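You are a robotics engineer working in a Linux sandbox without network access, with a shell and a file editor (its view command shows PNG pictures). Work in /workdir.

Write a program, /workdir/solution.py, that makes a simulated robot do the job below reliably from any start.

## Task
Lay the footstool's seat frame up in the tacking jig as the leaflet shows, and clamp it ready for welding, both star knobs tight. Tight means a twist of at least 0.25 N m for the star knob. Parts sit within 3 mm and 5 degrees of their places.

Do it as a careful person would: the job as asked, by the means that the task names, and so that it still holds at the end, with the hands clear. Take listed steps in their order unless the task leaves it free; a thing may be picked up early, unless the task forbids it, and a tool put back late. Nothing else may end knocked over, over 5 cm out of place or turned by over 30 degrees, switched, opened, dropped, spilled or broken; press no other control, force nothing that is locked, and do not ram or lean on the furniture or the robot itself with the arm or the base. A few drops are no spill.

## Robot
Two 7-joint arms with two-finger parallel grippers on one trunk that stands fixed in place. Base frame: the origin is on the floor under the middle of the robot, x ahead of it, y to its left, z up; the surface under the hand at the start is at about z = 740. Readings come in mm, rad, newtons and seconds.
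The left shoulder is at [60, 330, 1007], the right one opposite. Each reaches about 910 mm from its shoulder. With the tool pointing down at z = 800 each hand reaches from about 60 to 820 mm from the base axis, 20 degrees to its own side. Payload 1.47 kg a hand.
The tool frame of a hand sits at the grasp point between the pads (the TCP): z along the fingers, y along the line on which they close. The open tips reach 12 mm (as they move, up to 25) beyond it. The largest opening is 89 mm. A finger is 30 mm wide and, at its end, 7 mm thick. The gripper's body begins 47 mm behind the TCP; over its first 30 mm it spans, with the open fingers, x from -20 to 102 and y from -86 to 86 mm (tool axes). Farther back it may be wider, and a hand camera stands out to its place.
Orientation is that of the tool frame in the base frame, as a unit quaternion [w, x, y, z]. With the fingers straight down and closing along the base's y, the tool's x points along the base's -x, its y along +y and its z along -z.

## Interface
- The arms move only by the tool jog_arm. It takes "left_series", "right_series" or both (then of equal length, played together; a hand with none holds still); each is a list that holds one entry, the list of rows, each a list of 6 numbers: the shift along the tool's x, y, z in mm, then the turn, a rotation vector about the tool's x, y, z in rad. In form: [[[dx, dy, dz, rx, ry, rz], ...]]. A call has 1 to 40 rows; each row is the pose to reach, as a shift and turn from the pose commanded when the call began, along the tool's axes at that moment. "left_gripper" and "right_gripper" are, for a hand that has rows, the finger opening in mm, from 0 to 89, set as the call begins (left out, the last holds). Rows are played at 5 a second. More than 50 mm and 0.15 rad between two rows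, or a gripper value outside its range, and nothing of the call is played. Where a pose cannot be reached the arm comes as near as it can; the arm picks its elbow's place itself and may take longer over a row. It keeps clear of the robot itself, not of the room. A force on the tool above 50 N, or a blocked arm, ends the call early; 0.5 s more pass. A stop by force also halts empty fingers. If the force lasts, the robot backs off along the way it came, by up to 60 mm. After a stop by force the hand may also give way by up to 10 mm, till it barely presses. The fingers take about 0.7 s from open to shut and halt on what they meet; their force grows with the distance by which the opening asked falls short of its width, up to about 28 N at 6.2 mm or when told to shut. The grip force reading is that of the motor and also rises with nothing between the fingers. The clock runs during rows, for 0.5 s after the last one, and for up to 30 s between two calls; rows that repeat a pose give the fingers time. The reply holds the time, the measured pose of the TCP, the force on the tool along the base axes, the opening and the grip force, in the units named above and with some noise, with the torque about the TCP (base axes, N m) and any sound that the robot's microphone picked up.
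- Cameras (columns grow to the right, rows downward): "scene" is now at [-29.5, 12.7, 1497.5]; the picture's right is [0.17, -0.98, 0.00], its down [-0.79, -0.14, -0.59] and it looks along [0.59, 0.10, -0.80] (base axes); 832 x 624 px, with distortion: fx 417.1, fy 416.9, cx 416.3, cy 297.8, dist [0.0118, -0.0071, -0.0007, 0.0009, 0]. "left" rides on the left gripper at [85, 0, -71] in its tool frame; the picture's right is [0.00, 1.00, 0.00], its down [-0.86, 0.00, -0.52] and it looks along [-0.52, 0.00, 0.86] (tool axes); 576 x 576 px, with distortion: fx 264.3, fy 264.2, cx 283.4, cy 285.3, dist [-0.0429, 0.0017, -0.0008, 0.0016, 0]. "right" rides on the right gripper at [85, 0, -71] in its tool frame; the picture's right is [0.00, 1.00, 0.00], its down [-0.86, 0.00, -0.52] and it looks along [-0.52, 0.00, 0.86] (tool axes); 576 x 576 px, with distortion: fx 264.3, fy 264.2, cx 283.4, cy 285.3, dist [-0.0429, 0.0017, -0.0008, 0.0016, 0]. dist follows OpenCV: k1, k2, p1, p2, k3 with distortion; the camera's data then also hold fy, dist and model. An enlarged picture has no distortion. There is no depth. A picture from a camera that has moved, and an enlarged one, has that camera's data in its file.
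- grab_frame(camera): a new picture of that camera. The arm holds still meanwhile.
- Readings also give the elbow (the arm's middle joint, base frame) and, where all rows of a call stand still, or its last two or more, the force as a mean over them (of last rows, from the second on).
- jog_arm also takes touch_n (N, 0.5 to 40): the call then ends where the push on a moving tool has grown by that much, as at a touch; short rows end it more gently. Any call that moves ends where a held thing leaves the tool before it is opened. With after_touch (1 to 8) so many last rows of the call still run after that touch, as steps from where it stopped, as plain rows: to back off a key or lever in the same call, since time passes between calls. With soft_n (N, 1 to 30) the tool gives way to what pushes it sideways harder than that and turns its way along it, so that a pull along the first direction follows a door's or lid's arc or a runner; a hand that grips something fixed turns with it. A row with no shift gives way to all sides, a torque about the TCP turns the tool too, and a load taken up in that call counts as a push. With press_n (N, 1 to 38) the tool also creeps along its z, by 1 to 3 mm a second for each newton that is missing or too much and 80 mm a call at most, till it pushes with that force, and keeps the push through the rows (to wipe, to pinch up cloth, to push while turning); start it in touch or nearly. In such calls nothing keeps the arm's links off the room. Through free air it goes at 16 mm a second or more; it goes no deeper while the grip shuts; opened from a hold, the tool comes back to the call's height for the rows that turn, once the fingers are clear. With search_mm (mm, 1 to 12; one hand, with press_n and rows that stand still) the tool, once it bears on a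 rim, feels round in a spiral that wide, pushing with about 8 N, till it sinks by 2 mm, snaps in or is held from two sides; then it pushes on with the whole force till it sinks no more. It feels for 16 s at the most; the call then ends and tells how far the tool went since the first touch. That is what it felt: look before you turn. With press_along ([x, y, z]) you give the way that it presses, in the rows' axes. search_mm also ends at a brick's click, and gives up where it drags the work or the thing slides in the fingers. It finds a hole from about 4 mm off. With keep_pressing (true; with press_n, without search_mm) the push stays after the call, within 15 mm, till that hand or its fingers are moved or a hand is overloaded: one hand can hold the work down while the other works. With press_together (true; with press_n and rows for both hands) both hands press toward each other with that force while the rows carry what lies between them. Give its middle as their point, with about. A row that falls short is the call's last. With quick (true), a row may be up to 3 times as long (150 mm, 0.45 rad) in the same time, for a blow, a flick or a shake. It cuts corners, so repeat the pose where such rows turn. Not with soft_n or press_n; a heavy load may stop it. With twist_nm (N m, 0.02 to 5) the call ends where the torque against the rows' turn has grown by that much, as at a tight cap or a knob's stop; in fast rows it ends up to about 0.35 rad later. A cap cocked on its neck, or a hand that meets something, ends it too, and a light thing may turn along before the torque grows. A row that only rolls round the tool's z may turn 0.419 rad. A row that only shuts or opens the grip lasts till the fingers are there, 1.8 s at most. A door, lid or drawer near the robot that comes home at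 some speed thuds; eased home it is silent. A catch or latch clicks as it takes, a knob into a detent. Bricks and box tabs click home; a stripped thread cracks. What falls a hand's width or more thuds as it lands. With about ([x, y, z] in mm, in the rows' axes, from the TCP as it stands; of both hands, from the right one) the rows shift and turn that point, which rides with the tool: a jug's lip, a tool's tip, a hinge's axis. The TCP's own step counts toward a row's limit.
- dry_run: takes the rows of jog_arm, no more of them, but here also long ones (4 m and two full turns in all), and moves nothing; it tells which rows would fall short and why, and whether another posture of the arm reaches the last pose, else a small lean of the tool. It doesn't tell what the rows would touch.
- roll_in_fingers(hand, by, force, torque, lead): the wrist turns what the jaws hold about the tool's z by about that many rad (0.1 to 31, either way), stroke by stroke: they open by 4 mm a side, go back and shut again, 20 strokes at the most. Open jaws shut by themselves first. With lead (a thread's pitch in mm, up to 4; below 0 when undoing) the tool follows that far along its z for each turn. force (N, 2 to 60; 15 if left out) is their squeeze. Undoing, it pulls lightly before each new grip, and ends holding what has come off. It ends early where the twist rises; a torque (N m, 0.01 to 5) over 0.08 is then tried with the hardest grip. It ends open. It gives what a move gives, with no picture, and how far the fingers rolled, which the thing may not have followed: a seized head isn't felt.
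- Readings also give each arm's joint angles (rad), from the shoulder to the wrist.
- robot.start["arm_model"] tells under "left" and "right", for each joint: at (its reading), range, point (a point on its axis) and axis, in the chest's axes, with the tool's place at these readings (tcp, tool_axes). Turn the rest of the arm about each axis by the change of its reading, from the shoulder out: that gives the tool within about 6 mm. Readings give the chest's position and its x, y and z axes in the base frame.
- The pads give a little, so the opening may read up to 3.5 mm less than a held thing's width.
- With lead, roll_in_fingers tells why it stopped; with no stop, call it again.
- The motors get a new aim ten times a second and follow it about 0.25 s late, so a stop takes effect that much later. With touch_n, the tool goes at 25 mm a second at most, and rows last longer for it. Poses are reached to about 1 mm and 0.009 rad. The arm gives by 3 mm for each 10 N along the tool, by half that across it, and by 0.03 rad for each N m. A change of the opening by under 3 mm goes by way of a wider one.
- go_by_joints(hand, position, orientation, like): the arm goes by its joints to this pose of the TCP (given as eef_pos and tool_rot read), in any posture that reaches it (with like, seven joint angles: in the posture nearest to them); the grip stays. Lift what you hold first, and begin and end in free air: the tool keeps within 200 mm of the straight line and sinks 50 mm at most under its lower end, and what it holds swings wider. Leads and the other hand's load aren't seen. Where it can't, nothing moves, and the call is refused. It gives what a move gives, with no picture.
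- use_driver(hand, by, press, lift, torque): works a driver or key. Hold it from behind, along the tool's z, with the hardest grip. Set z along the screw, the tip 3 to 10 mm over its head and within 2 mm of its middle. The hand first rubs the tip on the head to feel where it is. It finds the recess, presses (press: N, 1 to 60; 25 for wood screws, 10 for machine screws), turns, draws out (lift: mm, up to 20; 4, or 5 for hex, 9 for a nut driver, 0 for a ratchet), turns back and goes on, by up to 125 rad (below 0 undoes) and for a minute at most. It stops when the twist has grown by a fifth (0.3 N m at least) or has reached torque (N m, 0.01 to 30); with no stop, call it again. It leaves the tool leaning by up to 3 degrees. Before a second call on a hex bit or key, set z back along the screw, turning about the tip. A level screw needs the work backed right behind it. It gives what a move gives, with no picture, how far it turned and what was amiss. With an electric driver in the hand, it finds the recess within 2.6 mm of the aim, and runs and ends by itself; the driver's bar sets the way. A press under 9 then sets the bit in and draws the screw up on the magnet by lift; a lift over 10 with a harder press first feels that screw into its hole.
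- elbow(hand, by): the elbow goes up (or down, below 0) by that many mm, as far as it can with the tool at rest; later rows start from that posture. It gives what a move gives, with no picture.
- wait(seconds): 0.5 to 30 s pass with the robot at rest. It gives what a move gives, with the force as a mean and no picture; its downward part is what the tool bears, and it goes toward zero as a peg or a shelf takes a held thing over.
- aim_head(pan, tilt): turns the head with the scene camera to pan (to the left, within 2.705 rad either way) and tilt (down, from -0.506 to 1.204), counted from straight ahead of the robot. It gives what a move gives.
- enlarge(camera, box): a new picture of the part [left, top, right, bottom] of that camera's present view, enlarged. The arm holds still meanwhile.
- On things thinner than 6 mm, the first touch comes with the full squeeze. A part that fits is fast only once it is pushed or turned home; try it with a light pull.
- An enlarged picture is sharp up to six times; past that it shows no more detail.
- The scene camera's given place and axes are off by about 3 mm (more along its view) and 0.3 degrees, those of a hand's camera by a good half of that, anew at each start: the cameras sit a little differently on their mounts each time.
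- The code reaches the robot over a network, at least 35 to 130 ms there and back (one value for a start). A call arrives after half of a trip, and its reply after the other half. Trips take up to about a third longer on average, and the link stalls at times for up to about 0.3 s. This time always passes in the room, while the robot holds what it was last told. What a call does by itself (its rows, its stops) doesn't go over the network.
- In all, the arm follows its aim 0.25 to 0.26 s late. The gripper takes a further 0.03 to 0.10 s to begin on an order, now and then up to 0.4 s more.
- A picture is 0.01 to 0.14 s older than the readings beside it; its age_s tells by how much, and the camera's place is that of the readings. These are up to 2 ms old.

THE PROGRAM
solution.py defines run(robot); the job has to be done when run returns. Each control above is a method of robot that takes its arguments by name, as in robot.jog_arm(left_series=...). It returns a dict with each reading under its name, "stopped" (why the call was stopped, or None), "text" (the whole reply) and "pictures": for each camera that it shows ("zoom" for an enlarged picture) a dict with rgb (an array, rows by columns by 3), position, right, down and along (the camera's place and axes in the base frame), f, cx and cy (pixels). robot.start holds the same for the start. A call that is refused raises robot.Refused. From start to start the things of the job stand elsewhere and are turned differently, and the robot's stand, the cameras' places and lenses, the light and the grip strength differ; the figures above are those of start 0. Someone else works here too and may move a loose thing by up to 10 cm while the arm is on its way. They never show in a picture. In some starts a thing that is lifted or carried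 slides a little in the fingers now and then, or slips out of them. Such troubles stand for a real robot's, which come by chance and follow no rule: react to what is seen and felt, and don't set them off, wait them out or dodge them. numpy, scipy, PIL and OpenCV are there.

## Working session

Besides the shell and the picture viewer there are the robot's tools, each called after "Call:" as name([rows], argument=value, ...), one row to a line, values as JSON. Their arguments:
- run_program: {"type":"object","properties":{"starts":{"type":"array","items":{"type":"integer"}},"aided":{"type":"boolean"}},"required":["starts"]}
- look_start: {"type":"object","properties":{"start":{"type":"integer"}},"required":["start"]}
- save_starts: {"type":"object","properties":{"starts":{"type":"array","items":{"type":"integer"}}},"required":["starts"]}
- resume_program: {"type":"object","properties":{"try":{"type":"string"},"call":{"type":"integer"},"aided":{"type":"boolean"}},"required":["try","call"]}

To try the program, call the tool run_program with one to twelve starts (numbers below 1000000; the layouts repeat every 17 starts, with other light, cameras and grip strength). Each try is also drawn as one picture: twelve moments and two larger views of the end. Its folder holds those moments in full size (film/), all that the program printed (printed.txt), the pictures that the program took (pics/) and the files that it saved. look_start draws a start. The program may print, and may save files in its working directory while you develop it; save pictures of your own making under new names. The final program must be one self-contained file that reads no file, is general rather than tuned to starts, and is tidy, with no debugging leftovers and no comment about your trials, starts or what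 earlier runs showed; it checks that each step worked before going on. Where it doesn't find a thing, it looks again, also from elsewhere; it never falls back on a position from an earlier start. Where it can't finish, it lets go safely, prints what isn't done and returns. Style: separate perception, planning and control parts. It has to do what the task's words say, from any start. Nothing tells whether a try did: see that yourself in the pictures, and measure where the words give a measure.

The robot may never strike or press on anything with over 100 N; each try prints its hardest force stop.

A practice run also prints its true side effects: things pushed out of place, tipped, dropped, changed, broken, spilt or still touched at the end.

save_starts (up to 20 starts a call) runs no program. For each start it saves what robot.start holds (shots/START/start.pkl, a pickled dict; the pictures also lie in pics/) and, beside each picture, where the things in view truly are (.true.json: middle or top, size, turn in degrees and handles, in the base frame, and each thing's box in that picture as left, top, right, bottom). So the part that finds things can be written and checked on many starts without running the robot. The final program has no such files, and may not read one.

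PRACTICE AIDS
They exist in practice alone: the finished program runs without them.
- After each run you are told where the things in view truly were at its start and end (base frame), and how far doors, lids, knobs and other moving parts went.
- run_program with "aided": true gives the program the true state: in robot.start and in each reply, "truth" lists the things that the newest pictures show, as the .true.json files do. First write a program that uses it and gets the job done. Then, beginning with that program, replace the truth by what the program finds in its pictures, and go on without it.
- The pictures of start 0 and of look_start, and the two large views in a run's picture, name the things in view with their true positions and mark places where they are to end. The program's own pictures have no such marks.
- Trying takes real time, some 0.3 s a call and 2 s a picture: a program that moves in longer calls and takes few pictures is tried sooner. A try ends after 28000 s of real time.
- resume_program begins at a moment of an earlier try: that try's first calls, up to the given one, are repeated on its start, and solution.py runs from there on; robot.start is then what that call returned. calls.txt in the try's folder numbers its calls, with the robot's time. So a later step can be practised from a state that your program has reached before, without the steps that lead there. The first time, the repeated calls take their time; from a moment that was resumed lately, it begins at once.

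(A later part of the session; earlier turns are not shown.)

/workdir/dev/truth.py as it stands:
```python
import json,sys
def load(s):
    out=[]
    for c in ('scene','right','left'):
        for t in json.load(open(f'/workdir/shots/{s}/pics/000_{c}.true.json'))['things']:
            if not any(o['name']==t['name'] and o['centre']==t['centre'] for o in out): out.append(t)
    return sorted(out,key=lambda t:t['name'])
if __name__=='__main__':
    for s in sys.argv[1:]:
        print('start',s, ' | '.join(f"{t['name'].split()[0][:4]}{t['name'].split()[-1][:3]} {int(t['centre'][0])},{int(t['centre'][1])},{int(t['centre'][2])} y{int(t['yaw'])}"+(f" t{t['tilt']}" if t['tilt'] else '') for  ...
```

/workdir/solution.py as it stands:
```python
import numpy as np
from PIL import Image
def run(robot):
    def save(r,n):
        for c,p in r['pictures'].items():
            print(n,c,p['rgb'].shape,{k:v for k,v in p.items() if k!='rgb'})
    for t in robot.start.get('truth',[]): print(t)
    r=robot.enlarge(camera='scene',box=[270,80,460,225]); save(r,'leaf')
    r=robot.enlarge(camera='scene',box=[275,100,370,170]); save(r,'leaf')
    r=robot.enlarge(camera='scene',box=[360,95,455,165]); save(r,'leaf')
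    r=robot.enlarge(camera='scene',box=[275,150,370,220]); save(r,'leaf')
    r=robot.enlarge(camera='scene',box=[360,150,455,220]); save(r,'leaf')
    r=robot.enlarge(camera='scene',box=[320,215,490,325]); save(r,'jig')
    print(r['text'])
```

View /workdir/dev/leaf.png

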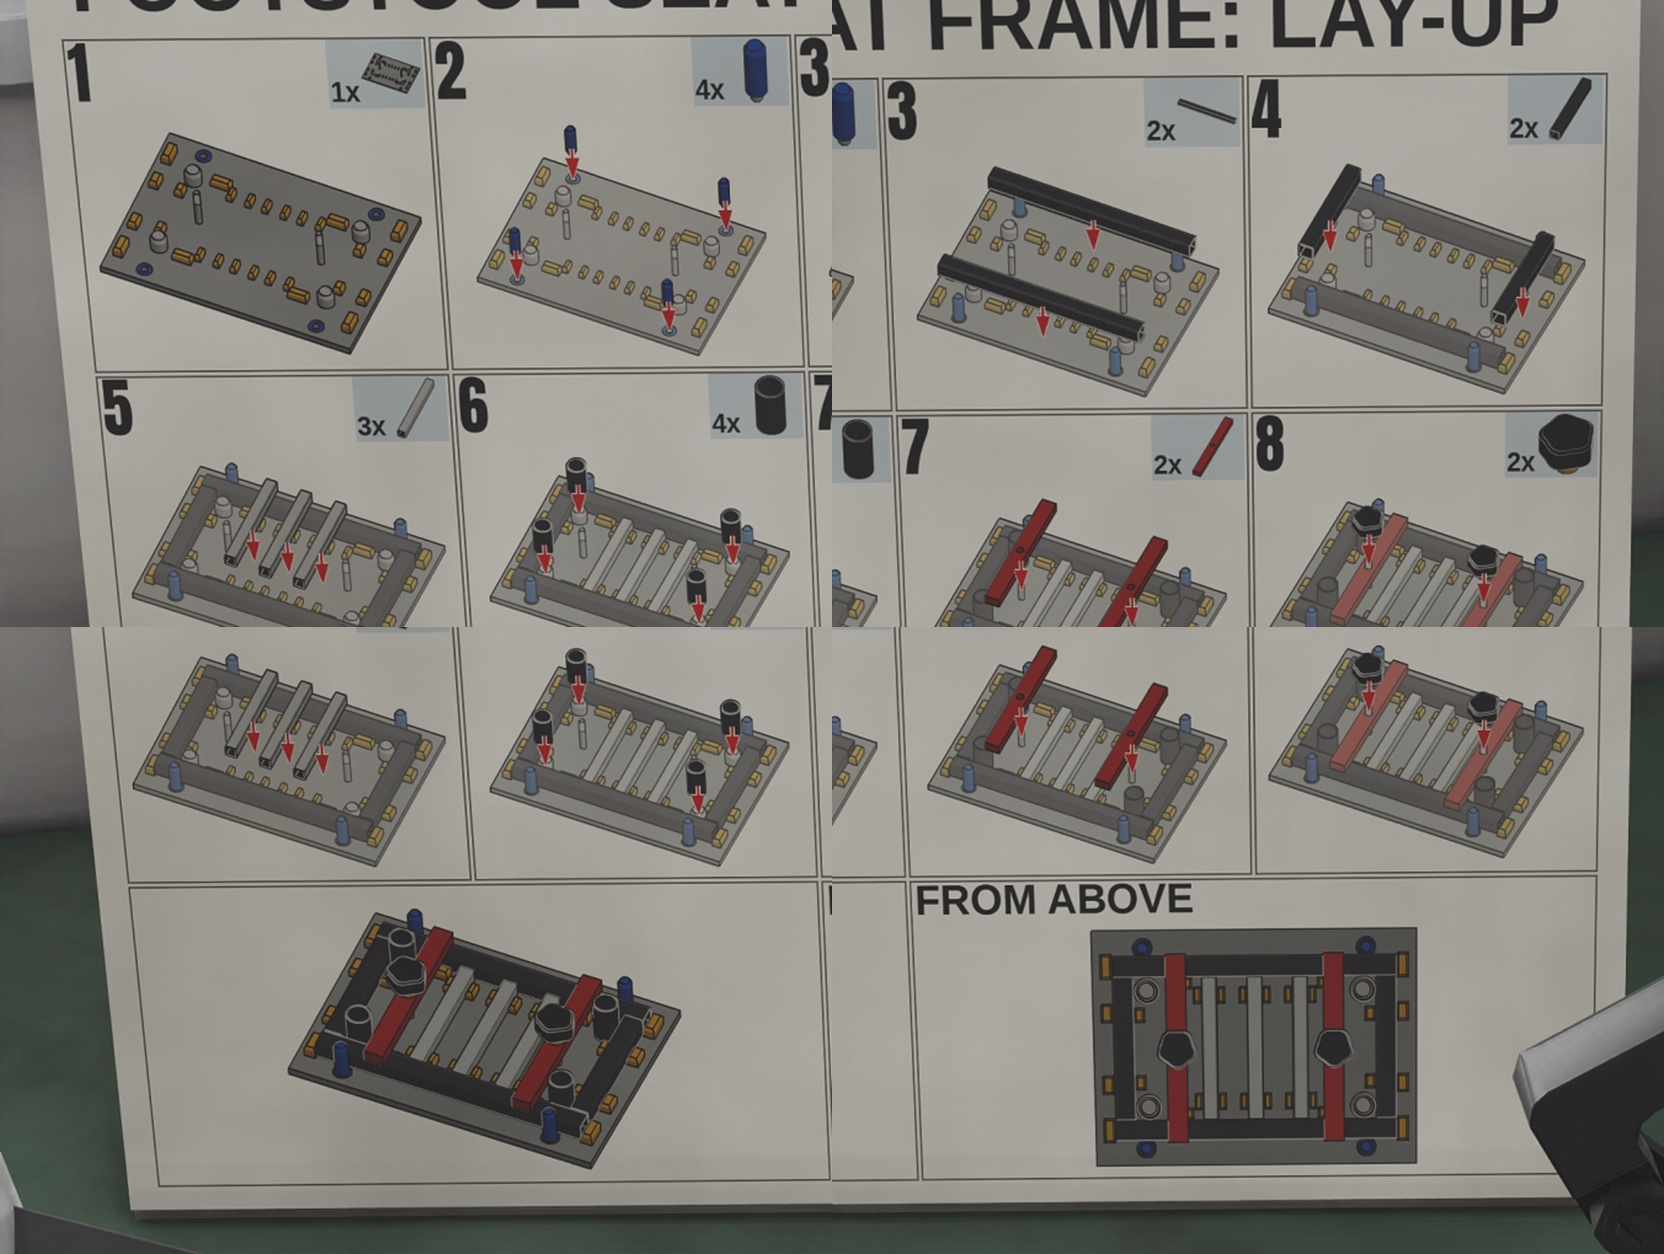

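View /workdir/dev/jig.png

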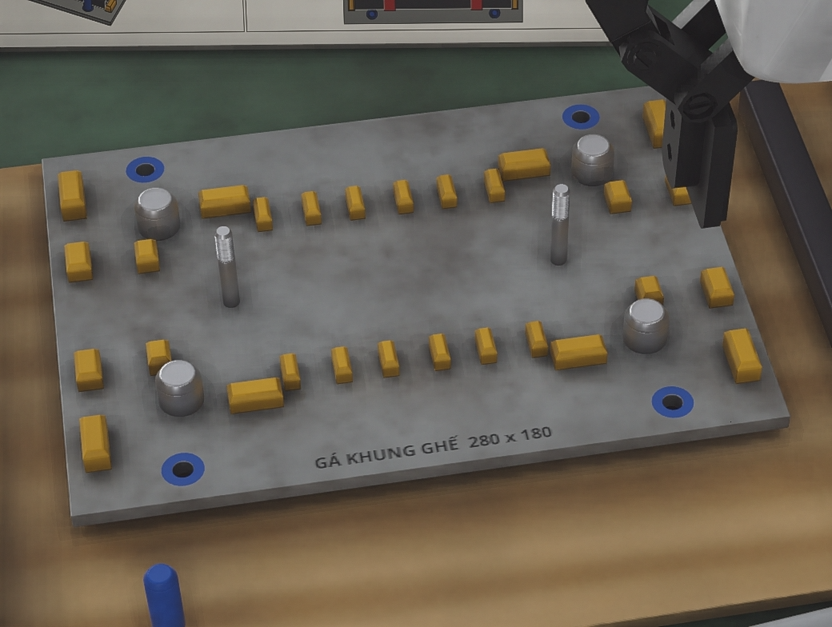

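```bash
cd /workdir
cat > dev/base.py <<'E'
import numpy as np, pickle, cv2, time
from scipy.spatial.transform import Rotation as Rot
def quatR(q): return Rot.from_quat([q[1],q[2],q[3],q[0]]).as_matrix()
def Rz(a): return Rot.from_rotvec([0,0,a]).as_matrix()
def Ry(a): return Rot.from_rotvec([0,a,0]).as_matrix()
def Rx(a): return Rot.from_rotvec([a,0,0]).as_matrix()
DOWN=np.diag([-1.,1,-1])
class X:
    def __init__(s,robot):
        s.r=robot; s.last=robot.start; s.log=[]
    def pose(s,h): return np.array(s.last[h+'_eef_pos']),quatR(s.last[h+'_tool_rot'])
    def rows(s,h,p,R,step=40,astep=0.14,hold=0):
        p0,R0=s.pose(h)
        d=R0.T@(np.array(p,float)-p0); w=Rot.from_matrix(R0.T@R).as_rotvec()
        n=int(max(1,np.ceil(np.linalg.norm(d)/step),np.ceil(np.linalg.norm(w)/astep)))
        rows=[list(np.r_[d,w]*(i+1)/n) for i in range(n)]
        return rows+[rows[-1]]*hold
    def move(s,h,p,R,grip=None,step=40,hold=0,**kw):
        a={h+'_series':[[[float(v) for v in r] for r in s.rows(h,p,R,step,hold=hold)]]}
        if grip is not None: a[h+'_gripper']=grip
        s.last=s.r.jog_arm(**a,**kw)
        q,Q=s.pose(h)
        print('move',h,np.round(p,1),'err',np.round(q-p,1),np.round(Rot.from_matrix(Q@R.T).as_rotvec(),4),'F',s.last[h+'_contact_force'],'w',s.last[h+'_gripper_width'],'stop',s.last['stopped'],'t',s.last['time_s'],list(s.last['pictures']))
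        return s.last
    def keep(s,name,r):
        s.log.append((name,{k:v for k,v in r.items()}))
    def shot(s,name,cam,box=None):
        r=s.r.grab_frame(camera=cam) if box is None else s.r.enlarge(camera=cam,box=box)
        s.keep(name,{**{k:v for k,v in s.last.items() if k!='pictures'},**r}); return r
    def dump(s): pickle.dump(s.log,open('log.pkl','wb'))
E
cat dev/base.py > solution.py; cat >> solution.py <<'E'
def run(robot):
    x=X(robot)
    T=Ry(np.radians(31.15))@DOWN   # camera straight down
    x.move('right',[500,-300,1050],DOWN)
    print(x.last['text'])
    t=time.time(); 
    x.move('left',[560,420,900],DOWN)
    x.shot('a','left')
    x.shot('a1','left',[200,150,400,350])
    x.move('left',[620,520,860],DOWN,grip=40)
    x.shot('b','left')
    x.shot('b1','left',[180,170,380,370])
    x.move('left',[620,420,950],DOWN)
    x.move('left',[640,90,950],DOWN,grip=14)
    r=x.shot('c','left')
    print(r['text'], r.keys())
    x.shot('c1','left',[130,90,430,390])
    x.move('left',[640,90,900],T,grip=0)
    x.shot('d','left')
    x.shot('d1','left',[130,130,430,430])
    print(robot.dry_run(left_series=[[[-400,0,0,0,0,0],[-100,0,0,0,0,3.0]]]))
    print(x.last.get('truth'))
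    x.dump()
E
```

```text
(no output)
```

Call:
run_program(starts=[8], aided=true)

```text
start 8: the program ran to its end; ended at 12 s after 15 calls; force stops 0; side effects: none; picture: runs/003_start8/film.png
truly, at the start (base frame, mm): blue stop pin middle [642.0, 542.0, 747.0], turned 172.0 degrees; blue stop pin middle [671.0, 556.0, 762.0], turned 2.0 degrees; blue stop pin middle [780.0, 283.0, 762.0], turned 16.0 degrees; blue stop pin middle [589.0, 420.0, 772.0], turned 132.0 degrees; long tube middle [605.0, 295.0, 760.0], turned 0.0 degrees; short tube middle [521.0, 348.0, 760.0], turned 0.0 degrees; red clamp bar middle [742.0, 460.0, 756.0], turned -150.0 degrees; long tube middle [605.0, -115.0, 760.0], turned 0.0 degrees; short tube middle [476.0, 140.0, 760.0], turned 72.0 degrees; red clamp bar middle [868.0, -251.0, 746.0], turned 90.0 degrees; thin tube middle [521.0, -168.0, 757.0], turned 0.0 degrees; thin tube middle [689.0, -168.0, 757.0], turned 0.0 degrees; thin tube middle [412.0, 153.0, 747.0], turned -91.0 degrees; round leg socket middle [628.0, -337.0, 771.0], turned 58.0 degrees; round leg socket middle [464.0, -364.0, 761.0], turned 6.0 degrees; round leg socket middle [699.0, -218.0, 771.0], turned -88.0 degrees
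truly, at the end (base frame, mm): blue stop pin middle [780.0, 283.0, 762.0], turned 16.0 degrees; blue stop pin middle [589.0, 420.0, 772.0], turned 132.0 degrees; long tube middle [605.0, 295.0, 760.0], turned 0.0 degrees; short tube middle [521.0, 348.0, 760.0], turned 0.0 degrees; red clamp bar middle [742.0, 460.0, 756.0], turned -150.0 degrees; long tube middle [605.0, -115.0, 760.0], turned 0.0 degrees; short tube middle [476.0, 140.0, 760.0], turned 72.0 degrees; red clamp bar middle [868.0, -251.0, 746.0], turned 90.0 degrees; thin tube middle [521.0, -168.0, 757.0], turned 0.0 degrees; thin tube middle [689.0, -168.0, 757.0], turned 0.0 degrees; thin tube middle [412.0, 153.0, 747.0], turned -91.0 degrees; round leg socket middle [628.0, -337.0, 771.0], turned 58.0 degrees; round leg socket middle [464.0, -364.0, 761.0], turned 6.0 degrees; round leg socket middle [699.0, -218.0, 771.0], turned -88.0 degrees; round leg socket middle [419.0, -25.0, 761.0], turned -17.0 degrees; star knob middle [579.0, -263.0, 765.0], turned -119.0 degrees
0, 42.0], 'yaw': 6.0, 'tilt': 0, 'foot_top_z': [740.0, 782.0]}, {'name': 'round leg socket', 'centre': [699.0, -218.0, 771.0], 'size': [25.0, 25.0, 42.0], 'yaw': -88.0, 'tilt': 0, 'foot_top_z': [750.0, 792.0]}], 'pictures': {}}
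[{'name': 'blue stop pin', 'centre': [642.0, 542.0, 747.0], 'size': [14.0, 14.0, 44.0], 'yaw': 172.0, 'tilt': 90, 'foot_top_z': [737.0, 757.0]}, {'name': 'blue stop pin', 'centre': [671.0, 556.0, 762.0], 'size': [14.0, 14.0, 44.0], 'yaw': 2.0, 'tilt': 0, 'foot_top_z': [740.0, 784.0]}, {'name': 'blue stop pin', 'centre': [780.0, 283.0, 762.0], 'size': [14.0, 14.0, 44.0], 'yaw': 16.0, 'tilt': 0, 'foot_top_z': [740.0, 784.0]}, {'name': 'blue stop pin', 'centre': [589.0, 420.0, 772.0], 'size': [14.0, 14.0, 44.0], 'yaw': 132.0, 'tilt': 0, 'foot_top_z': [750.0, 794.0]}, {'name': 'long tube', 'centre': [605.0, 295.0, 760.0], 'size': [280.0, 20.0, 20.0], 'yaw': 0.0, 'tilt': 0, 'foot_top_z': [750.0, 770.0]}, {'name': 'short tube', 'centre': [521.0, 348.0, 760.0], 'size': [139.0, 20.0, 20.0], 'yaw': 0.0, 'tilt': 0, 'foot_top_z': [750.0, 770.0]}, {'name': 'red clamp bar', 'centre': [742.0, 460.0, 756.0], 'size': [184.0, 20.0, 12.0], 'yaw': -150.0, 'tilt': 0, 'foot_top_z': [750.0, 762.0]}, {'name': 'long tube', 'centre': [605.0, -115.0, 760.0], 'size': [280.0, 20.0, 20.0], 'yaw': 0.0, 'tilt': 0, 'foot_top_z': [750.0, 770.0]}, {'name': 'short tube', 'centre': [476.0, 140.0, 760.0], 'size': [139.0, 20.0, 20.0], 'yaw': 72.0, 'tilt': 0, 'foot_top_z': [750.0, 770.0]}, {'name': 'red clamp bar', 'centre': [868.0, -251.0, 746.0], 'size': [184.0, 20.0, 12.0], 'yaw': 90.0, 'tilt': 0, 'foot_top_z': [740.0, 752.0]}, {'name': 'thin tube', 'centre': [521.0, -168.0, 757.0], 'size': [139.0, 15.0, 15.0], 'yaw': 0.0, 'tilt': 0, 'foot_top_z': [750.0, 765.0]}, {'name': 'thin tube', 'centre': [689.0, -168.0, 757.0], 'size': [139.0, 15.0, 15.0], 'yaw': 0.0, 'tilt': 0, 'foot_top_z': [750.0, 765.0]}, {'name': 'thin tube', 'centre': [412.0, 153.0, 747.0], 'size': [139.0, 15.0, 15.0], 'yaw': -91.0, 'tilt': 0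, 'foot_top_z': [740.0, 755.0]}, {'name': 'round leg socket', 'centre': [628.0, -337.0, 771.0], 'size': [25.0, 25.0, 42.0], 'yaw': 58.0, 'tilt': 0, 'foot_top_z': [750.0, 792.0]}, {'name': 'round leg socket', 'centre': [464.0, -364.0, 761.0], 'size': [25.0, 25.0, 42.0], 'yaw': 6.0, 'tilt': 0, 'foot_top_z': [740.0, 782.0]}, {'name': 'round leg socket', 'centre': [699.0, -218.0, 771.0], 'size': [25.0, 25.0, 42.0], 'yaw': -88.0, 'tilt': 0, 'foot_top_z': [750.0, 792.0]}]
```

```bash
cd /workdir/runs/003_start8; cut -c1-400 printed.txt; ls . pics; cat calls.txt; cat > /workdir/dev/mont.py <<'E'
import cv2,sys,numpy as np
out,cols,size=sys.argv[1],int(sys.argv[2]),int(sys.argv[3])
ims=[]
for f in sys.argv[4:]:
    i=cv2.imread(f); s=size/max(i.shape[:2]); i=cv2.resize(i,None,fx=s,fy=s,interpolation=cv2.INTER_AREA if s<1 else cv2.INTER_CUBIC)
    cv2.putText(i,f.split('/')[-1][:-4],(4,14),0,0.5,(0,255,255),1); ims.append(i)
h=max(i.shape[0] for i in ims); w=max(i.shape[1] for i in ims)
M=np.zeros((h*((len(ims)+cols-1)//cols),w*cols,3),np.uint8)
for k,i in enumerate(ims): M[k//cols*h:k//cols*h+i.shape[0],k%cols*w:k%cols*w+i.shape[1]]=i
cv2.imwrite(out,M)
E
python3 /workdir/dev/mont.py /workdir/dev/m.png 3 576 $(ls pics/*.png | tail -n +4)
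```

```text
move right [ 500 -300 1050] err [-0.4 -0.8 -1.5] [0.002 0.    0.002] F [-0.6, 0.2, -0.1] w 89.0 stop None t 2.3 []
time_s: 2.3
left_eef_pos: [358.4, 293.0, 1092.3]
left_tool_rot: [0.0, 0.0, 1.0, 0.0]
left_contact_force: [-0.3, 0.6, -0.2]
left_wrist_torque: [0.01, 0.03, -0.01]
left_gripper_width: 88.7
left_finger_force: 0.1
left_joint angles: [1.11, -0.81, -0.609, 2.19, -0.429, 1.655, -2.519]
left_elbow: [6.7, 505.2, 1243.0]
right_eef_pos: [499.6, -300.8, 1048.5]
right_tool_rot: [0.0, -0.001, 1.0, 0.001]
right_contact_force: [-0.6, 0.2, -0.1]
right_wrist_torque: [0.01, -0.03, 0.01]
right_gripper_width: 89.0
right_finger_force: 0.0
right_joint angles: [0.215, -0.133, -0.14, 1.951, -0.017, 1.323, -3.063]
right_elbow: [74.6, -332.2, 1303.3]
right joints allow a turn about the tool's z of: [6.109, 0.0]
chest position: [-0.0, 0.0, 1007.0]
chest axes: [[1.0, 0.0, 0.0], [0.0, 1.0, -0.0001], [0.0, 0.0001, 1.0]]
head pan, tilt: [0.023, 0.895]
move left [560 420 900] err [-0.7 -1.1 -1.1] [-0.002  0.004 -0.002] F [0.6, -1.0, -0.7] w 88.7 stop None t 4.5 []
move left [620 520 860] err [-1.3  0.2  2. ] [-0.002 -0.002 -0.004] F [0.3, 0.2, 0.2] w 40.1 stop None t 6.2 []
move left [620 420 950] err [ 1.3  0.8 -0.7] [ 0.002 -0.006  0.006] F [-0.5, 0.3, -0.9] w 40.1 stop None t 7.8 []
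move left [640  90 950] err [-0.6 -3.  -1.3] [0.004 0.006 0.   ] F [-0.5, 0.0, 0.3] w 14.1 stop None t 10.5 []
taken dict_keys(['stopped', 'text', 'taken', 'truth', 'pictures'])
move left [640  90 900] err [ 0.4 -0.8 28.4] [ 0.0025 -0.3151  0.0014] F [-0.6, 0.3, -0.3] w 0.0 stop None t 11.9 []
{'stopped': None, 'text': 'left hand would fall short: row 1, 2 (row 1: joint 1 at its end (1 is at the shoulder); short by 397.0 mm and 0.0 rad; no clear posture reaches the last pose from here; it does with the tool turned by [0.07, -0.524, -0.017] rad about the base axes)', 'left hand would fall short': 'row 1, 2 (row 1: joint 1 at its end (1 is at the shoulder); short by 397.0 mm and 0.0 rad; 
[{'name': 'blue stop pin', 'centre': [642.0, 542.0, 747.0], 'size': [14.0, 14.0, 44.0], 'yaw': 172.0, 'tilt': 90, 'foot_top_z': [737.0, 757.0]}, {'name': 'blue stop pin', 'centre': [671.0, 556.0, 762.0], 'size': [14.0, 14.0, 44.0], 'yaw': 2.0, 'tilt': 0, 'foot_top_z': [740.0, 784.0]}, {'name': 'blue stop pin', 'centre': [780.0, 283.0, 762.0], 'size': [14.0, 14.0, 44.0], 'yaw': 16.0, 'tilt': 0, 'fo
.:
calls.txt
film
film.png
log.pkl
pics
printed.txt
solution.py

pics:
000_left.json
000_left.png
000_right.json
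000_right.png
000_scene.json
000_scene.png
003_left.json
003_left.png
004_zoom.json
004_zoom.png
007_left.json
007_left.png
008_zoom.json
008_zoom.png
011_left.json
011_left.png
012_zoom.json
012_zoom.png
015_left.json
015_left.png
016_zoom.json
016_zoom.png
1 2.3 s jog_arm
2 4.5 s jog_arm
3 4.6 s grab_frame
4 4.7 s enlarge
5 6.2 s jog_arm
6 6.2 s grab_frame
7 6.4 s enlarge
8 7.8 s jog_arm
9 10.5 s jog_arm
10 10.6 s grab_frame
11 10.7 s enlarge
12 11.9 s jog_arm
13 12.0 s grab_frame
14 12.1 s enlarge
15 12.2 s dry_run
```

View /workdir/dev/m.png

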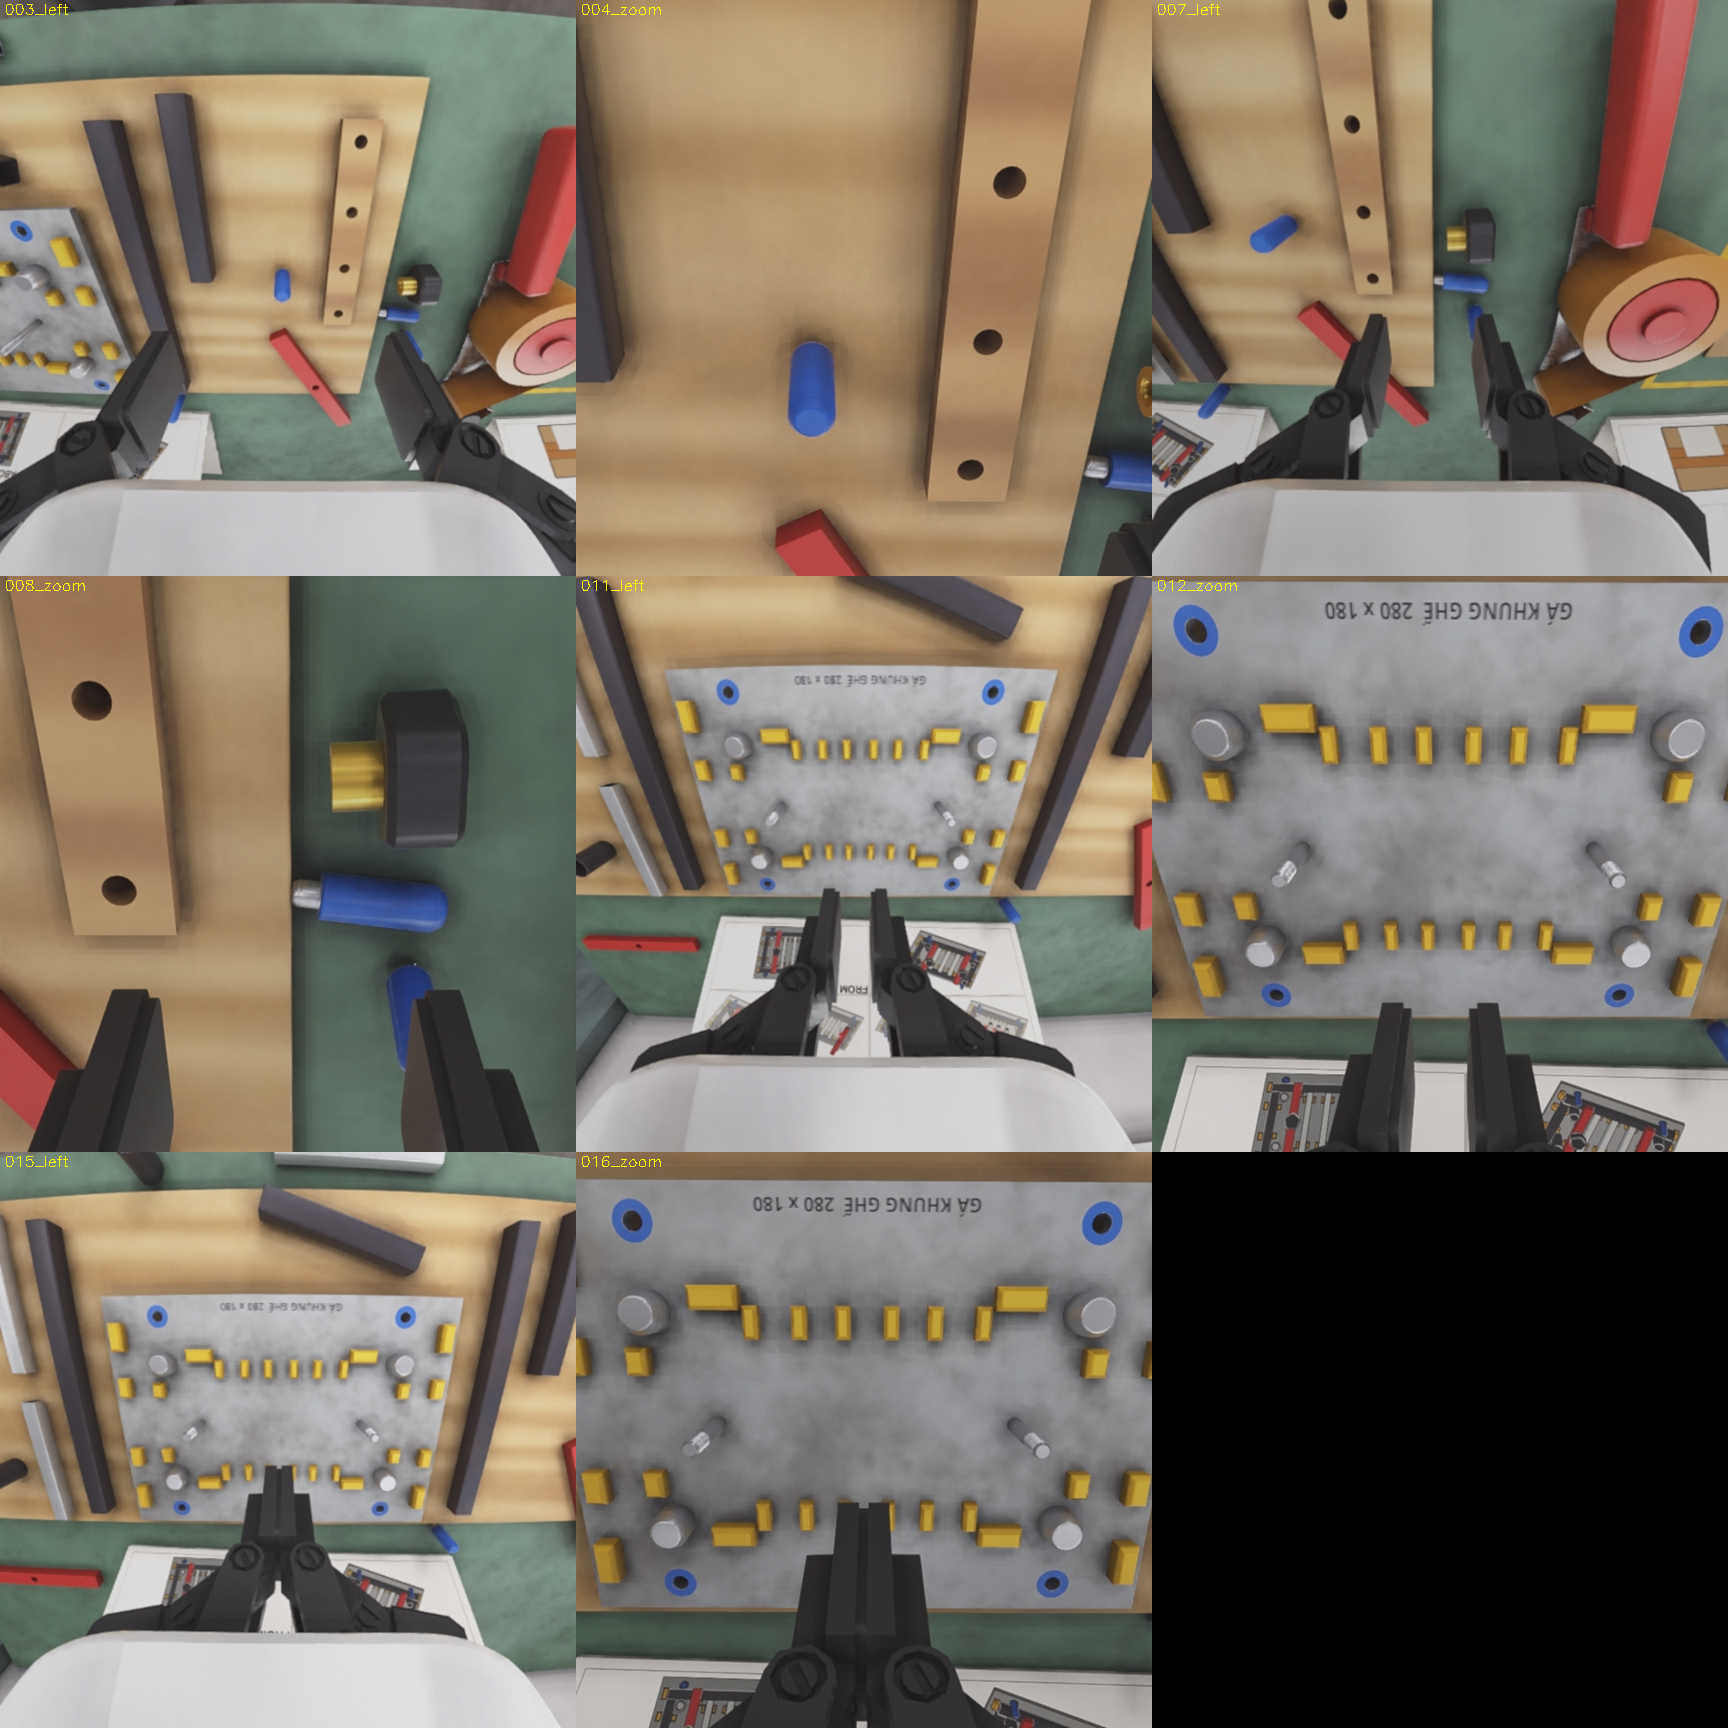

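```bash
cd /workdir; python3 -c "
import pickle,numpy as np
L=pickle.load(open('runs/003_start8/log.pkl','rb'))
for n,r in L:
    print(n,r['left_eef_pos'],r['left_tool_rot'],r['left_joint angles'],r['left_elbow'],[k for k in r if 'left' in k and k not in L[0][1]], {k:v for k,v in r.items() if 'short' in k or 'allow' in k})
print([t for t in L[-1][1]['truth'] if 'knob' in t['name']])
for s in range(17):
    d=pickle.load(open(f'shots/{s}/start.pkl','rb'))
    print(s,d['left_joint angles'],d['right_joint angles'],[ (round(p['f']),round(p['cx']),round(p['cy'])) for p in d['pictures'].values()])
"
cat > dev/kin0.py <<'E'
import pickle,numpy as np
from scipy.spatial.transform import Rotation as Rot
np.set_printoptions(precision=3,suppress=True,linewidth=200)
def zero(m):
    P=np.array(m['point']);A=np.array(m['axis']);A/=np.linalg.norm(A,axis=1)[:,None];t=np.array(m['tcp']);R=np.array(m['tool_axes']).T
    for i in range(6,-1,-1):
        Q=Rot.from_rotvec(-A[i]*m['at'][i]).as_matrix()
        for j in range(i+1,7): P[j]=P[i]+Q@(P[j]-P[i]);A[j]=Q@A[j]
        t=P[i]+Q@(t-P[i]);R=Q@R
    return P,A,t,R
for s in (0,5):
  d=pickle.load(open(f'/workdir/shots/{s}/start.pkl','rb'))
  for h in ('left','right'):
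    P,A,t,R=zero(d['arm_model'][h]); print(s,h,P.round(1).tolist(),A.round(3).tolist(),t,R.round(3).tolist())
    p=d['pictures'][h]; q=d[h+'_tool_rot']; Rt=Rot.from_quat([*q[1:],q[0]]).as_matrix()
    print('  cam',Rt.T@(p['position']-d[h+'_eef_pos']),Rt.T@p['along'],p['dist'])
E
python3 dev/kin0.py
```

```text
a [559.3, 418.9, 898.9] [-0.002, 0.001, 1.0, -0.001] [1.82, -0.597, -1.819, 1.962, -0.651, 1.115, -2.864] [152.1, 487.2, 1239.4] [] {"left joints allow a turn about the tool's z of": [0.349, -6.283]}
a1 [559.3, 418.9, 898.9] [-0.002, 0.001, 1.0, -0.001] [1.82, -0.597, -1.819, 1.962, -0.651, 1.115, -2.864] [152.1, 487.2, 1239.4] [] {"left joints allow a turn about the tool's z of": [0.349, -6.283]}
b [618.7, 520.2, 862.0] [0.001, 0.002, 1.0, -0.001] [2.0, -0.843, -2.039, 1.618, -0.798, 1.194, -3.004] [200.7, 522.1, 1181.9] [] {"left joints allow a turn about the tool's z of": [0.175, -6.283]}
b1 [618.7, 520.2, 862.0] [0.001, 0.002, 1.0, -0.001] [2.0, -0.843, -2.039, 1.618, -0.798, 1.194, -3.004] [200.7, 522.1, 1181.9] [] {"left joints allow a turn about the tool's z of": [0.175, -6.283]}
c [639.4, 87.0, 948.7] [-0.003, 0.0, 1.0, 0.002] [2.894, -0.848, -2.053, 1.258, -0.733, 1.449, -2.374] [297.5, 342.5, 1184.1] [] {"left joints allow a turn about the tool's z of": [0.698, -5.411]}
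c1 [639.4, 87.0, 948.7] [-0.003, 0.0, 1.0, 0.002] [2.894, -0.848, -2.053, 1.258, -0.733, 1.449, -2.374] [297.5, 342.5, 1184.1] [] {"left joints allow a turn about the tool's z of": [0.698, -5.411]}
d [640.4, 89.2, 928.4] [-0.114, -0.001, 0.993, 0.001] [3.06, -1.169, -1.815, 0.801, -0.965, 1.857, -2.416] [338.7, 301.9, 1111.5] ['left hand out of reach, approached as far as the arm can'] {"left joints allow a turn about the tool's z of": [0.698, -5.411]}
d1 [640.4, 89.2, 928.4] [-0.114, -0.001, 0.993, 0.001] [3.06, -1.169, -1.815, 0.801, -0.965, 1.857, -2.416] [338.7, 301.9, 1111.5] ['left hand out of reach, approached as far as the arm can'] {"left joints allow a turn about the tool's z of": [0.698, -5.411]}
[]
0 [-1.031, -0.658, 0.731, 2.204, 0.422, 1.47, 2.681] [0.494, 0.094, 0.168, 1.63, -0.016, 1.419, -2.478] [(417, 416, 298), (264, 283, 285), (264, 283, 285)]
1 [1.201, -0.737, -0.867, 2.04, -0.538, 1.623, -2.69] [0.63, -0.152, 0.077, 1.972, 0.012, 1.321, -2.438] [(366, 416, 298), (264, 283, 285), (264, 283, 285)]
2 [1.34, -0.494, -1.056, 2.152, -0.447, 1.279, -2.663] [0.951, -0.169, -0.436, 2.033, -0.075, 1.262, -2.599] [(398, 416, 298), (264, 283, 285), (264, 283, 285)]
3 [0.658, -0.387, -0.281, 2.189, -0.108, 1.328, -2.717] [1.272, -0.161, -0.942, 2.058, -0.14, 1.183, -2.752] [(348, 416, 298), (264, 283, 285), (264, 283, 285)]
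4 [1.068, -0.515, -0.41, 2.131, -0.199, 1.491, -2.419] [0.703, -0.127, -0.199, 2.061, -0.026, 1.206, -2.625] [(436, 416, 298), (264, 283, 285), (264, 283, 285)]
5 [0.635, -0.452, -0.29, 2.227, -0.127, 1.353, -2.74] [1.456, -0.318, -0.864, 1.991, -0.246, 1.367, -2.475] [(355, 416, 298), (264, 283, 285), (264, 283, 285)]
6 [1.262, -0.688, -0.97, 2.264, -0.567, 1.351, -2.585] [1.452, -0.347, -0.871, 2.04, -0.271, 1.339, -2.466] [(359, 416, 298), (264, 283, 285), (264, 283, 285)]
7 [-0.668, -0.272, -0.325, 2.178, -0.091, 1.223, 2.19] [0.763, -0.229, -0.086, 1.934, -0.019, 1.435, -2.461] [(339, 416, 298), (264, 283, 285), (264, 283, 285)]
8 [1.11, -0.81, -0.607, 2.19, -0.429, 1.655, -2.519] [0.368, 0.265, 0.326, 1.501, -0.086, 1.391, -2.442] [(398, 416, 298), (264, 283, 285), (264, 283, 285)]
9 [0.826, -0.171, -0.321, 2.005, -0.056, 1.3, -2.618] [1.576, -0.689, -0.873, 2.039, -0.508, 1.588, -2.32] [(447, 416, 298), (264, 283, 285), (264, 283, 285)]
10 [1.452, -0.723, -0.808, 2.11, -0.499, 1.576, -2.358] [0.803, -0.291, -0.15, 1.967, -0.044, 1.464, -2.477] [(438, 416, 298), (264, 283, 285), (264, 283, 285)]
11 [1.236, -0.864, -0.668, 2.196, -0.494, 1.674, -2.436] [0.419, 0.08, 0.223, 1.862, -0.019, 1.201, -2.492] [(351, 416, 298), (264, 283, 285), (264, 283, 285)]
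12 [1.066, -0.415, -0.391, 2.063, -0.155, 1.468, -2.419] [1.482, -0.431, -0.88, 2.04, -0.333, 1.395, -2.431] [(442, 416, 298), (264, 283, 285), (264, 283, 285)]
13 [0.684, -0.274, -0.253, 2.149, -0.072, 1.258, -2.681] [1.506, -0.368, -0.895, 1.983, -0.29, 1.401, -2.445] [(371, 416, 298), (264, 283, 285), (264, 283, 285)]
14 [0.649, -0.403, -0.278, 2.169, -0.11, 1.363, -2.724] [1.445, -0.403, -0.871, 2.094, -0.314, 1.326, -2.449] [(425, 416, 298), (264, 283, 285), (264, 283, 285)]
15 [-1.347, -0.449, 0.857, 1.902, 0.333, 1.546, 2.59] [0.445, 0.089, 0.215, 1.627, -0.019, 1.428, -2.48] [(359, 416, 298), (264, 283, 285), (264, 283, 285)]
16 [1.047, -0.73, -0.761, 2.196, -0.478, 1.527, -2.69] [0.661, -0.194, 0.023, 1.986, 0.003, 1.349, -2.459] [(424, 416, 298), (264, 283, 285), (264, 283, 285)]
0 left [[60.0, 330.0, 0.0], [60.0, 330.0, 0.0], [60.0, 330.0, 293.0], [112.5, 330.0, 293.1], [35.0, 329.9, 635.6], [35.0, 329.9, 635.6], [-41.0, 329.9, 732.6]] [[0.0, 0.0, -1.0], [-0.0, 1.0, 0.0], [0.0, -0.0, -1.0], [-0.0, 1.0, 0.0], [0.0, 0.0, -1.0], [-0.0, 1.0, 0.0], [-0.0, 0.0, -1.0]] [-41.023 329.847 882.397] [[-1.0, 0.0, 0.0], [-0.0, -1.0, -0.0], [0.0, -0.0, 1.0]]
  cam [ 84.9  -0.8 -70.2] [-0.517  0.001  0.856] [-0.043  0.002 -0.001  0.002  0.   ]
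0 right [[60.0, -330.0, 0.0], [60.0, -330.0, 0.0], [60.0, -330.0, 293.0], [112.5, -330.0, 292.9], [35.0, -330.0, 635.5], [35.0, -330.0, 635.5], [-41.0, -330.0, 732.5]] [[0.0, 0.0, 1.0], [0.0, 1.0, 0.0], [0.0, 0.0, 1.0], [-0.0, 1.0, -0.0], [0.0, -0.0, 1.0], [-0.0, 1.0, 0.0], [0.0, -0.0, 1.0]] [ -40.949 -330.054  882.273] [[-1.0, 0.0, 0.0], [-0.0, -1.0, -0.0], [0.0, -0.0, 1.0]]
  cam [ 84.7   1.1 -70.4] [-0.517  0.001  0.856] [-0.043  0.002 -0.001  0.002  0.   ]
5 left [[60.0, 330.0, 0.0], [60.0, 330.0, 0.0], [60.0, 330.1, 293.0], [112.5, 330.0, 293.0], [35.0, 330.1, 635.5], [35.0, 330.1, 635.5], [-41.0, 330.1, 732.5]] [[0.0, 0.0, -1.0], [-0.0, 1.0, 0.0], [0.0, -0.0, -1.0], [0.0, 1.0, -0.0], [0.0, -0.0, -1.0], [0.0, 1.0, -0.0], [0.0, -0.0, -1.0]] [-41.025 330.108 882.323] [[-1.0, -0.0, -0.0], [0.0, -1.0, 0.0], [-0.0, 0.0, 1.0]]
  cam [ 85.8   1.4 -70.2] [-0.516  0.001  0.857] [-0.043  0.002 -0.001  0.002  0.   ]
5 right [[60.0, -330.0, 0.0], [60.0, -330.0, 0.0], [59.9, -330.0, 293.0], [112.5, -329.9, 293.0], [34.9, -330.0, 635.5], [34.9, -330.0, 635.5], [-41.1, -329.9, 732.5]] [[0.0, 0.0, 1.0], [-0.0, 1.0, 0.0], [-0.0, 0.0, 1.0], [0.0, 1.0, -0.0], [-0.0, 0.0, 1.0], [-0.0, 1.0, -0.0], [-0.0, 0.0, 1.0]] [ -41.064 -329.929  882.289] [[-1.0, 0.0, -0.0], [-0.0, -1.0, 0.0], [-0.0, 0.0, 1.0]]
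  cam [ 85.4  -1.6 -70.7] [-0.516  0.001  0.857] [-0.043  0.002 -0.001  0.002  0.   ]
```

```bash
cd /workdir; cat > dev/t1.py <<'E'
import json,numpy as np
c=json.load(open('runs/002_start9/pics/006_zoom.json'))
def bp(u,v,z):
    d=np.array(c['right'])*(u-c['cx'])/c['f']+np.array(c['down'])*(v-c['cy'])/c['f']+np.array(c['along']);p=np.array(c['position'])
    return (p+d*(z-p[2])/d[2]).round(1)
for u,v in [(145,169),(581,117),(182,468),(672,401),(42,159),(72,516),(789,417),(231,302),(559,260)]: print(bp(u,v,760))
for u,v in [(20,52),(600,44)]: print('leaf',bp(u,v,740))
print('board',bp(20,165,750),bp(600,625,750))
E
python3 dev/t1.py
```

```text
[795.3  -2.9 760. ]
[ 793.3 -224.2  760. ]
[599.6  -1.6 760. ]
[ 598.  -223.1  760. ]
[812.1  47.  760. ]
[581.4  47.8 760. ]
[ 579.1 -272.4  760. ]
[696.3 -34.4 760. ]
[ 695.2 -191.7  760. ]
leaf [921.9  55.2 740. ]
leaf [ 871.1 -252.6  740. ]
board [821.  59. 750.] [ 490.  -165.8  750. ]
```

```bash
cd /workdir
cat >> dev/base.py <<'E'
def wrap(a): return (a+np.pi)%(2*np.pi)-np.pi
def ik(h,p,R,swivel=0.):
    """joint angles, elbow up; returns q, reach"""
    sg=1 if h=='right' else -1
    S=np.array([60,-330.*sg,1007]); z=R[:,2]; J=np.array(p)-z*246.8
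    L1=np.hypot(52.5,293);L2=np.hypot(77.5,342.5);b2=np.arctan2(77.5,342.5);b1=np.arctan2(52.5,293)
    f=(J-S)/np.linalg.norm(J-S)
    for _ in range(30):
        n=f-z*(f@z); n/=np.linalg.norm(n)
        W=J-76*n; d=np.linalg.norm(W-S); u=(W-S)/d
        up=np.array([0,0,1.])-u*u[2]; up/=np.linalg.norm(up); up=Rot.from_rotvec(u*swivel).apply(up)
        dd=min(d,L1+L2-1e-6); a=(L1*L1-L2*L2+dd*dd)/(2*dd); E=S+u*a+up*np.sqrt(L1*L1-a*a)
        ax=np.cross(up,u)
        f=Rot.from_rotvec(ax*b2).apply((W-E)/np.linalg.norm(W-E))
    g=Rot.from_rotvec(-ax*b1).apply((E-S)/L1)
    R3=np.c_[np.cross(ax,g),ax,g]
    e=Rot.from_matrix(R3).as_euler('ZYZ')
    if abs(wrap(e[2]))>np.pi/2: e=np.array([wrap(e[0]+np.pi),-e[1],wrap(e[2]+np.pi)])
    q4=np.arctan2(np.cross(g,f)@ax,g@f)
    R4=np.c_[np.cross(ax,f),ax,f]
    w=Rot.from_matrix(R4.T@R@np.diag([-1,-1,1])).as_euler('ZYZ')
    q=np.r_[e,q4,w]; q[::2]*=sg
    return q,d
def fk(m,q):
    P=np.array(m['point']);A=np.array(m['axis']);A/=np.linalg.norm(A,axis=1)[:,None];t=np.array(m['tcp']);R=np.array(m['tool_axes']).T
    for i in range(6,-1,-1):
        Q=Rot.from_rotvec(A[i]*(q[i]-m['at'][i])).as_matrix(); t=P[i]+Q@(t-P[i]);R=Q@R
    return t+[0,0,1007],R
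def tool(yaw,tilt=0,roll=0):
    """yaw: direction of tool x; tilt>0 points the fingers toward +x (camera on the upper side)"""
    return Rz(yaw)@np.diag([1.,-1,-1])@Ry(tilt)@Rx(roll)
def goj(x,h,p,R):
    q,d=ik(h,p,R); v=Rot.from_matrix(R).as_quat()
    x.last=x.r.go_by_joints(hand=h,position=[float(a) for a in p],orientation=[float(a) for a in (v[3],*v[:3])],like=[float(a) for a in q])
    a,Q=x.pose(h)
    print('goj',h,np.round(p),'err',np.round(a-p,1),'q',np.round(q,2),x.last[h+'_joint angles'],'t',x.last['time_s'],x.last['stopped'])
E
cat > dev/t2.py <<'E'
exec(open('dev/base.py').read())
np.set_printoptions(precision=3,suppress=True,linewidth=200)
d=pickle.load(open('shots/0/start.pkl','rb'))
for h in ('left','right'):
  for p,R in [([600,100,900],tool(0)),([700,0,800],tool(0.3,0.4)),([500,0,800],tool(1.5,0.4,0.1))]:
    q,dd=ik(h,p,R); t,Q=fk(d['arm_model'][h],q); print(h,q,round(dd),t-p,Rot.from_matrix(Q@R.T).as_rotvec())
E
python3 dev/t2.py
```

```text
left [ 0.403  0.45   0.     1.636 -0.     1.056  0.403] 530 [ 0.003 -0.04   0.032] [ 0. -0.  0.]
left [ 0.541  0.886  0.     1.307 -0.452  0.726  1.148] 584 [ 0.029 -0.032  0.026] [ 0. -0.  0.]
left [ 0.742  0.721 -0.     1.482 -0.254  1.282  2.378] 557 [ 0.004 -0.013  0.039] [ 0. -0.  0.]
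right [ 0.672  0.907 -0.     0.885  0.     1.35   0.672] 630 [-0.072 -0.054  0.002] [-0.  0. -0.]
right [ 0.485  0.814 -0.     1.487 -0.165  0.452  0.319] 556 [-0.031 -0.041 -0.052] [-0.  0. -0.]
right [ 0.545  0.438  0.     2.026  0.679  0.638 -1.52 ] 448 [-0.064 -0.002 -0.068] [-0.  0.  0.]
```

```bash
cd /workdir; cat dev/base.py > solution.py; cat >> solution.py <<'E'
def run(robot):
    x=X(robot)
    C=np.array([595,-10,760.])
    def look(h,yaw,tilt,dist,off=(0,0,0),name='jig'):
        R=tool(yaw,tilt); al=R@np.array([-0.517,0,0.856]); al=R@Ry(0.15)@np.array([-0.517,0,0.856])
        cam=C+off-al*dist; p=cam-R@np.array([85,0,-71.])
        a,Q=x.pose(h)
        x.move(h,p,R,hold=2,grip=89); print('   q',x.last[h+'_joint angles'],np.round(ik(h,p,R)[0],2))
        x.shot(name,h,[130,95,440,405])
    goj(x,'left',[450,420,1000],tool(0.2))
    goj(x,'right',[450,-420,1000],tool(-0.2))
    x.shot('scene','scene')
    x.shot('scenejig','scene',[350,215,515,320])
    for h,sg in (('left',1),('right',-1)):
        x.move(h,[560,200*sg,1000],tool(-0.4*sg))
        look(h,0,0.2,330)
        look(h,-0.8*sg,0.3,330)
        look(h,-1.5*sg,0.2,330)
        look(h,-2.2*sg,0.0,330)
        look(h,-1.2*sg,0.0,330)
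        look(h,0.0*sg,0.0,330)
        look(h,1.0*sg,0.0,330)
        look(h,0.0,0.3,200,(-50,80,0))
        look(h,0.0,0.3,200,(50,-80,0))
        x.move(h,[500,200*sg,1000],tool(0))
        x.move(h,[450,420*sg,1000],tool(0.2*sg))
    # servo test
    h='right'; R=tool(0)
    for p in ([440,-160,900],[440,-160,850],[441,-160,850],[441.5,-160.5,850],[443,-158,848]):
        for k in range(3): x.move(h,p,R,hold=(0 if k==0 else 1))
    for k in range(4):
        x.last=robot.wait(seconds=0.5); print(x.last['right_eef_pos'],x.last['right_tool_rot'],x.last['right_contact_force'],x.last['right_wrist_torque'])
    for g in (89,70,50,35,25,15,0):
        x.move(h,[440,-160,790],R,grip=g,hold=3)
        x.move(h,[440,-160,750],R,touch_n=2,step=2)
        if g==89: print(x.last['text'])
        x.last=robot.wait(seconds=0.5); print('  touch',g,x.last['right_eef_pos'],x.last['right_contact_force'],x.last['right_gripper_width'],x.last['right_finger_force'])
    x.move(h,[440,-160,950],R)
    x.move(h,[520,-100,950],R,grip=89)
    Rl=tool(-np.pi/2,1.2)
    x.move('left',[500,300,1000],tool(-1))
    x.move('left',[520,200,980],Rl)
    for g in (89,50,20,0):
        x.move(h,[520,-100,950],R,grip=g,hold=4)
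        x.shot('grip','left',[130,60,440,370]); x.shot('own','right',[130,230,440,540])
    x.move(h,[520,-100,950],tool(np.pi/2),grip=89)
    for g in (89,50,20,0):
        x.move(h,[520,-100,950],tool(np.pi/2),grip=g,hold=4)
        x.shot('grip','left',[130,60,440,370])
    x.shot('gripall','left')
    x.dump()
E
```

```text
(no output)
```

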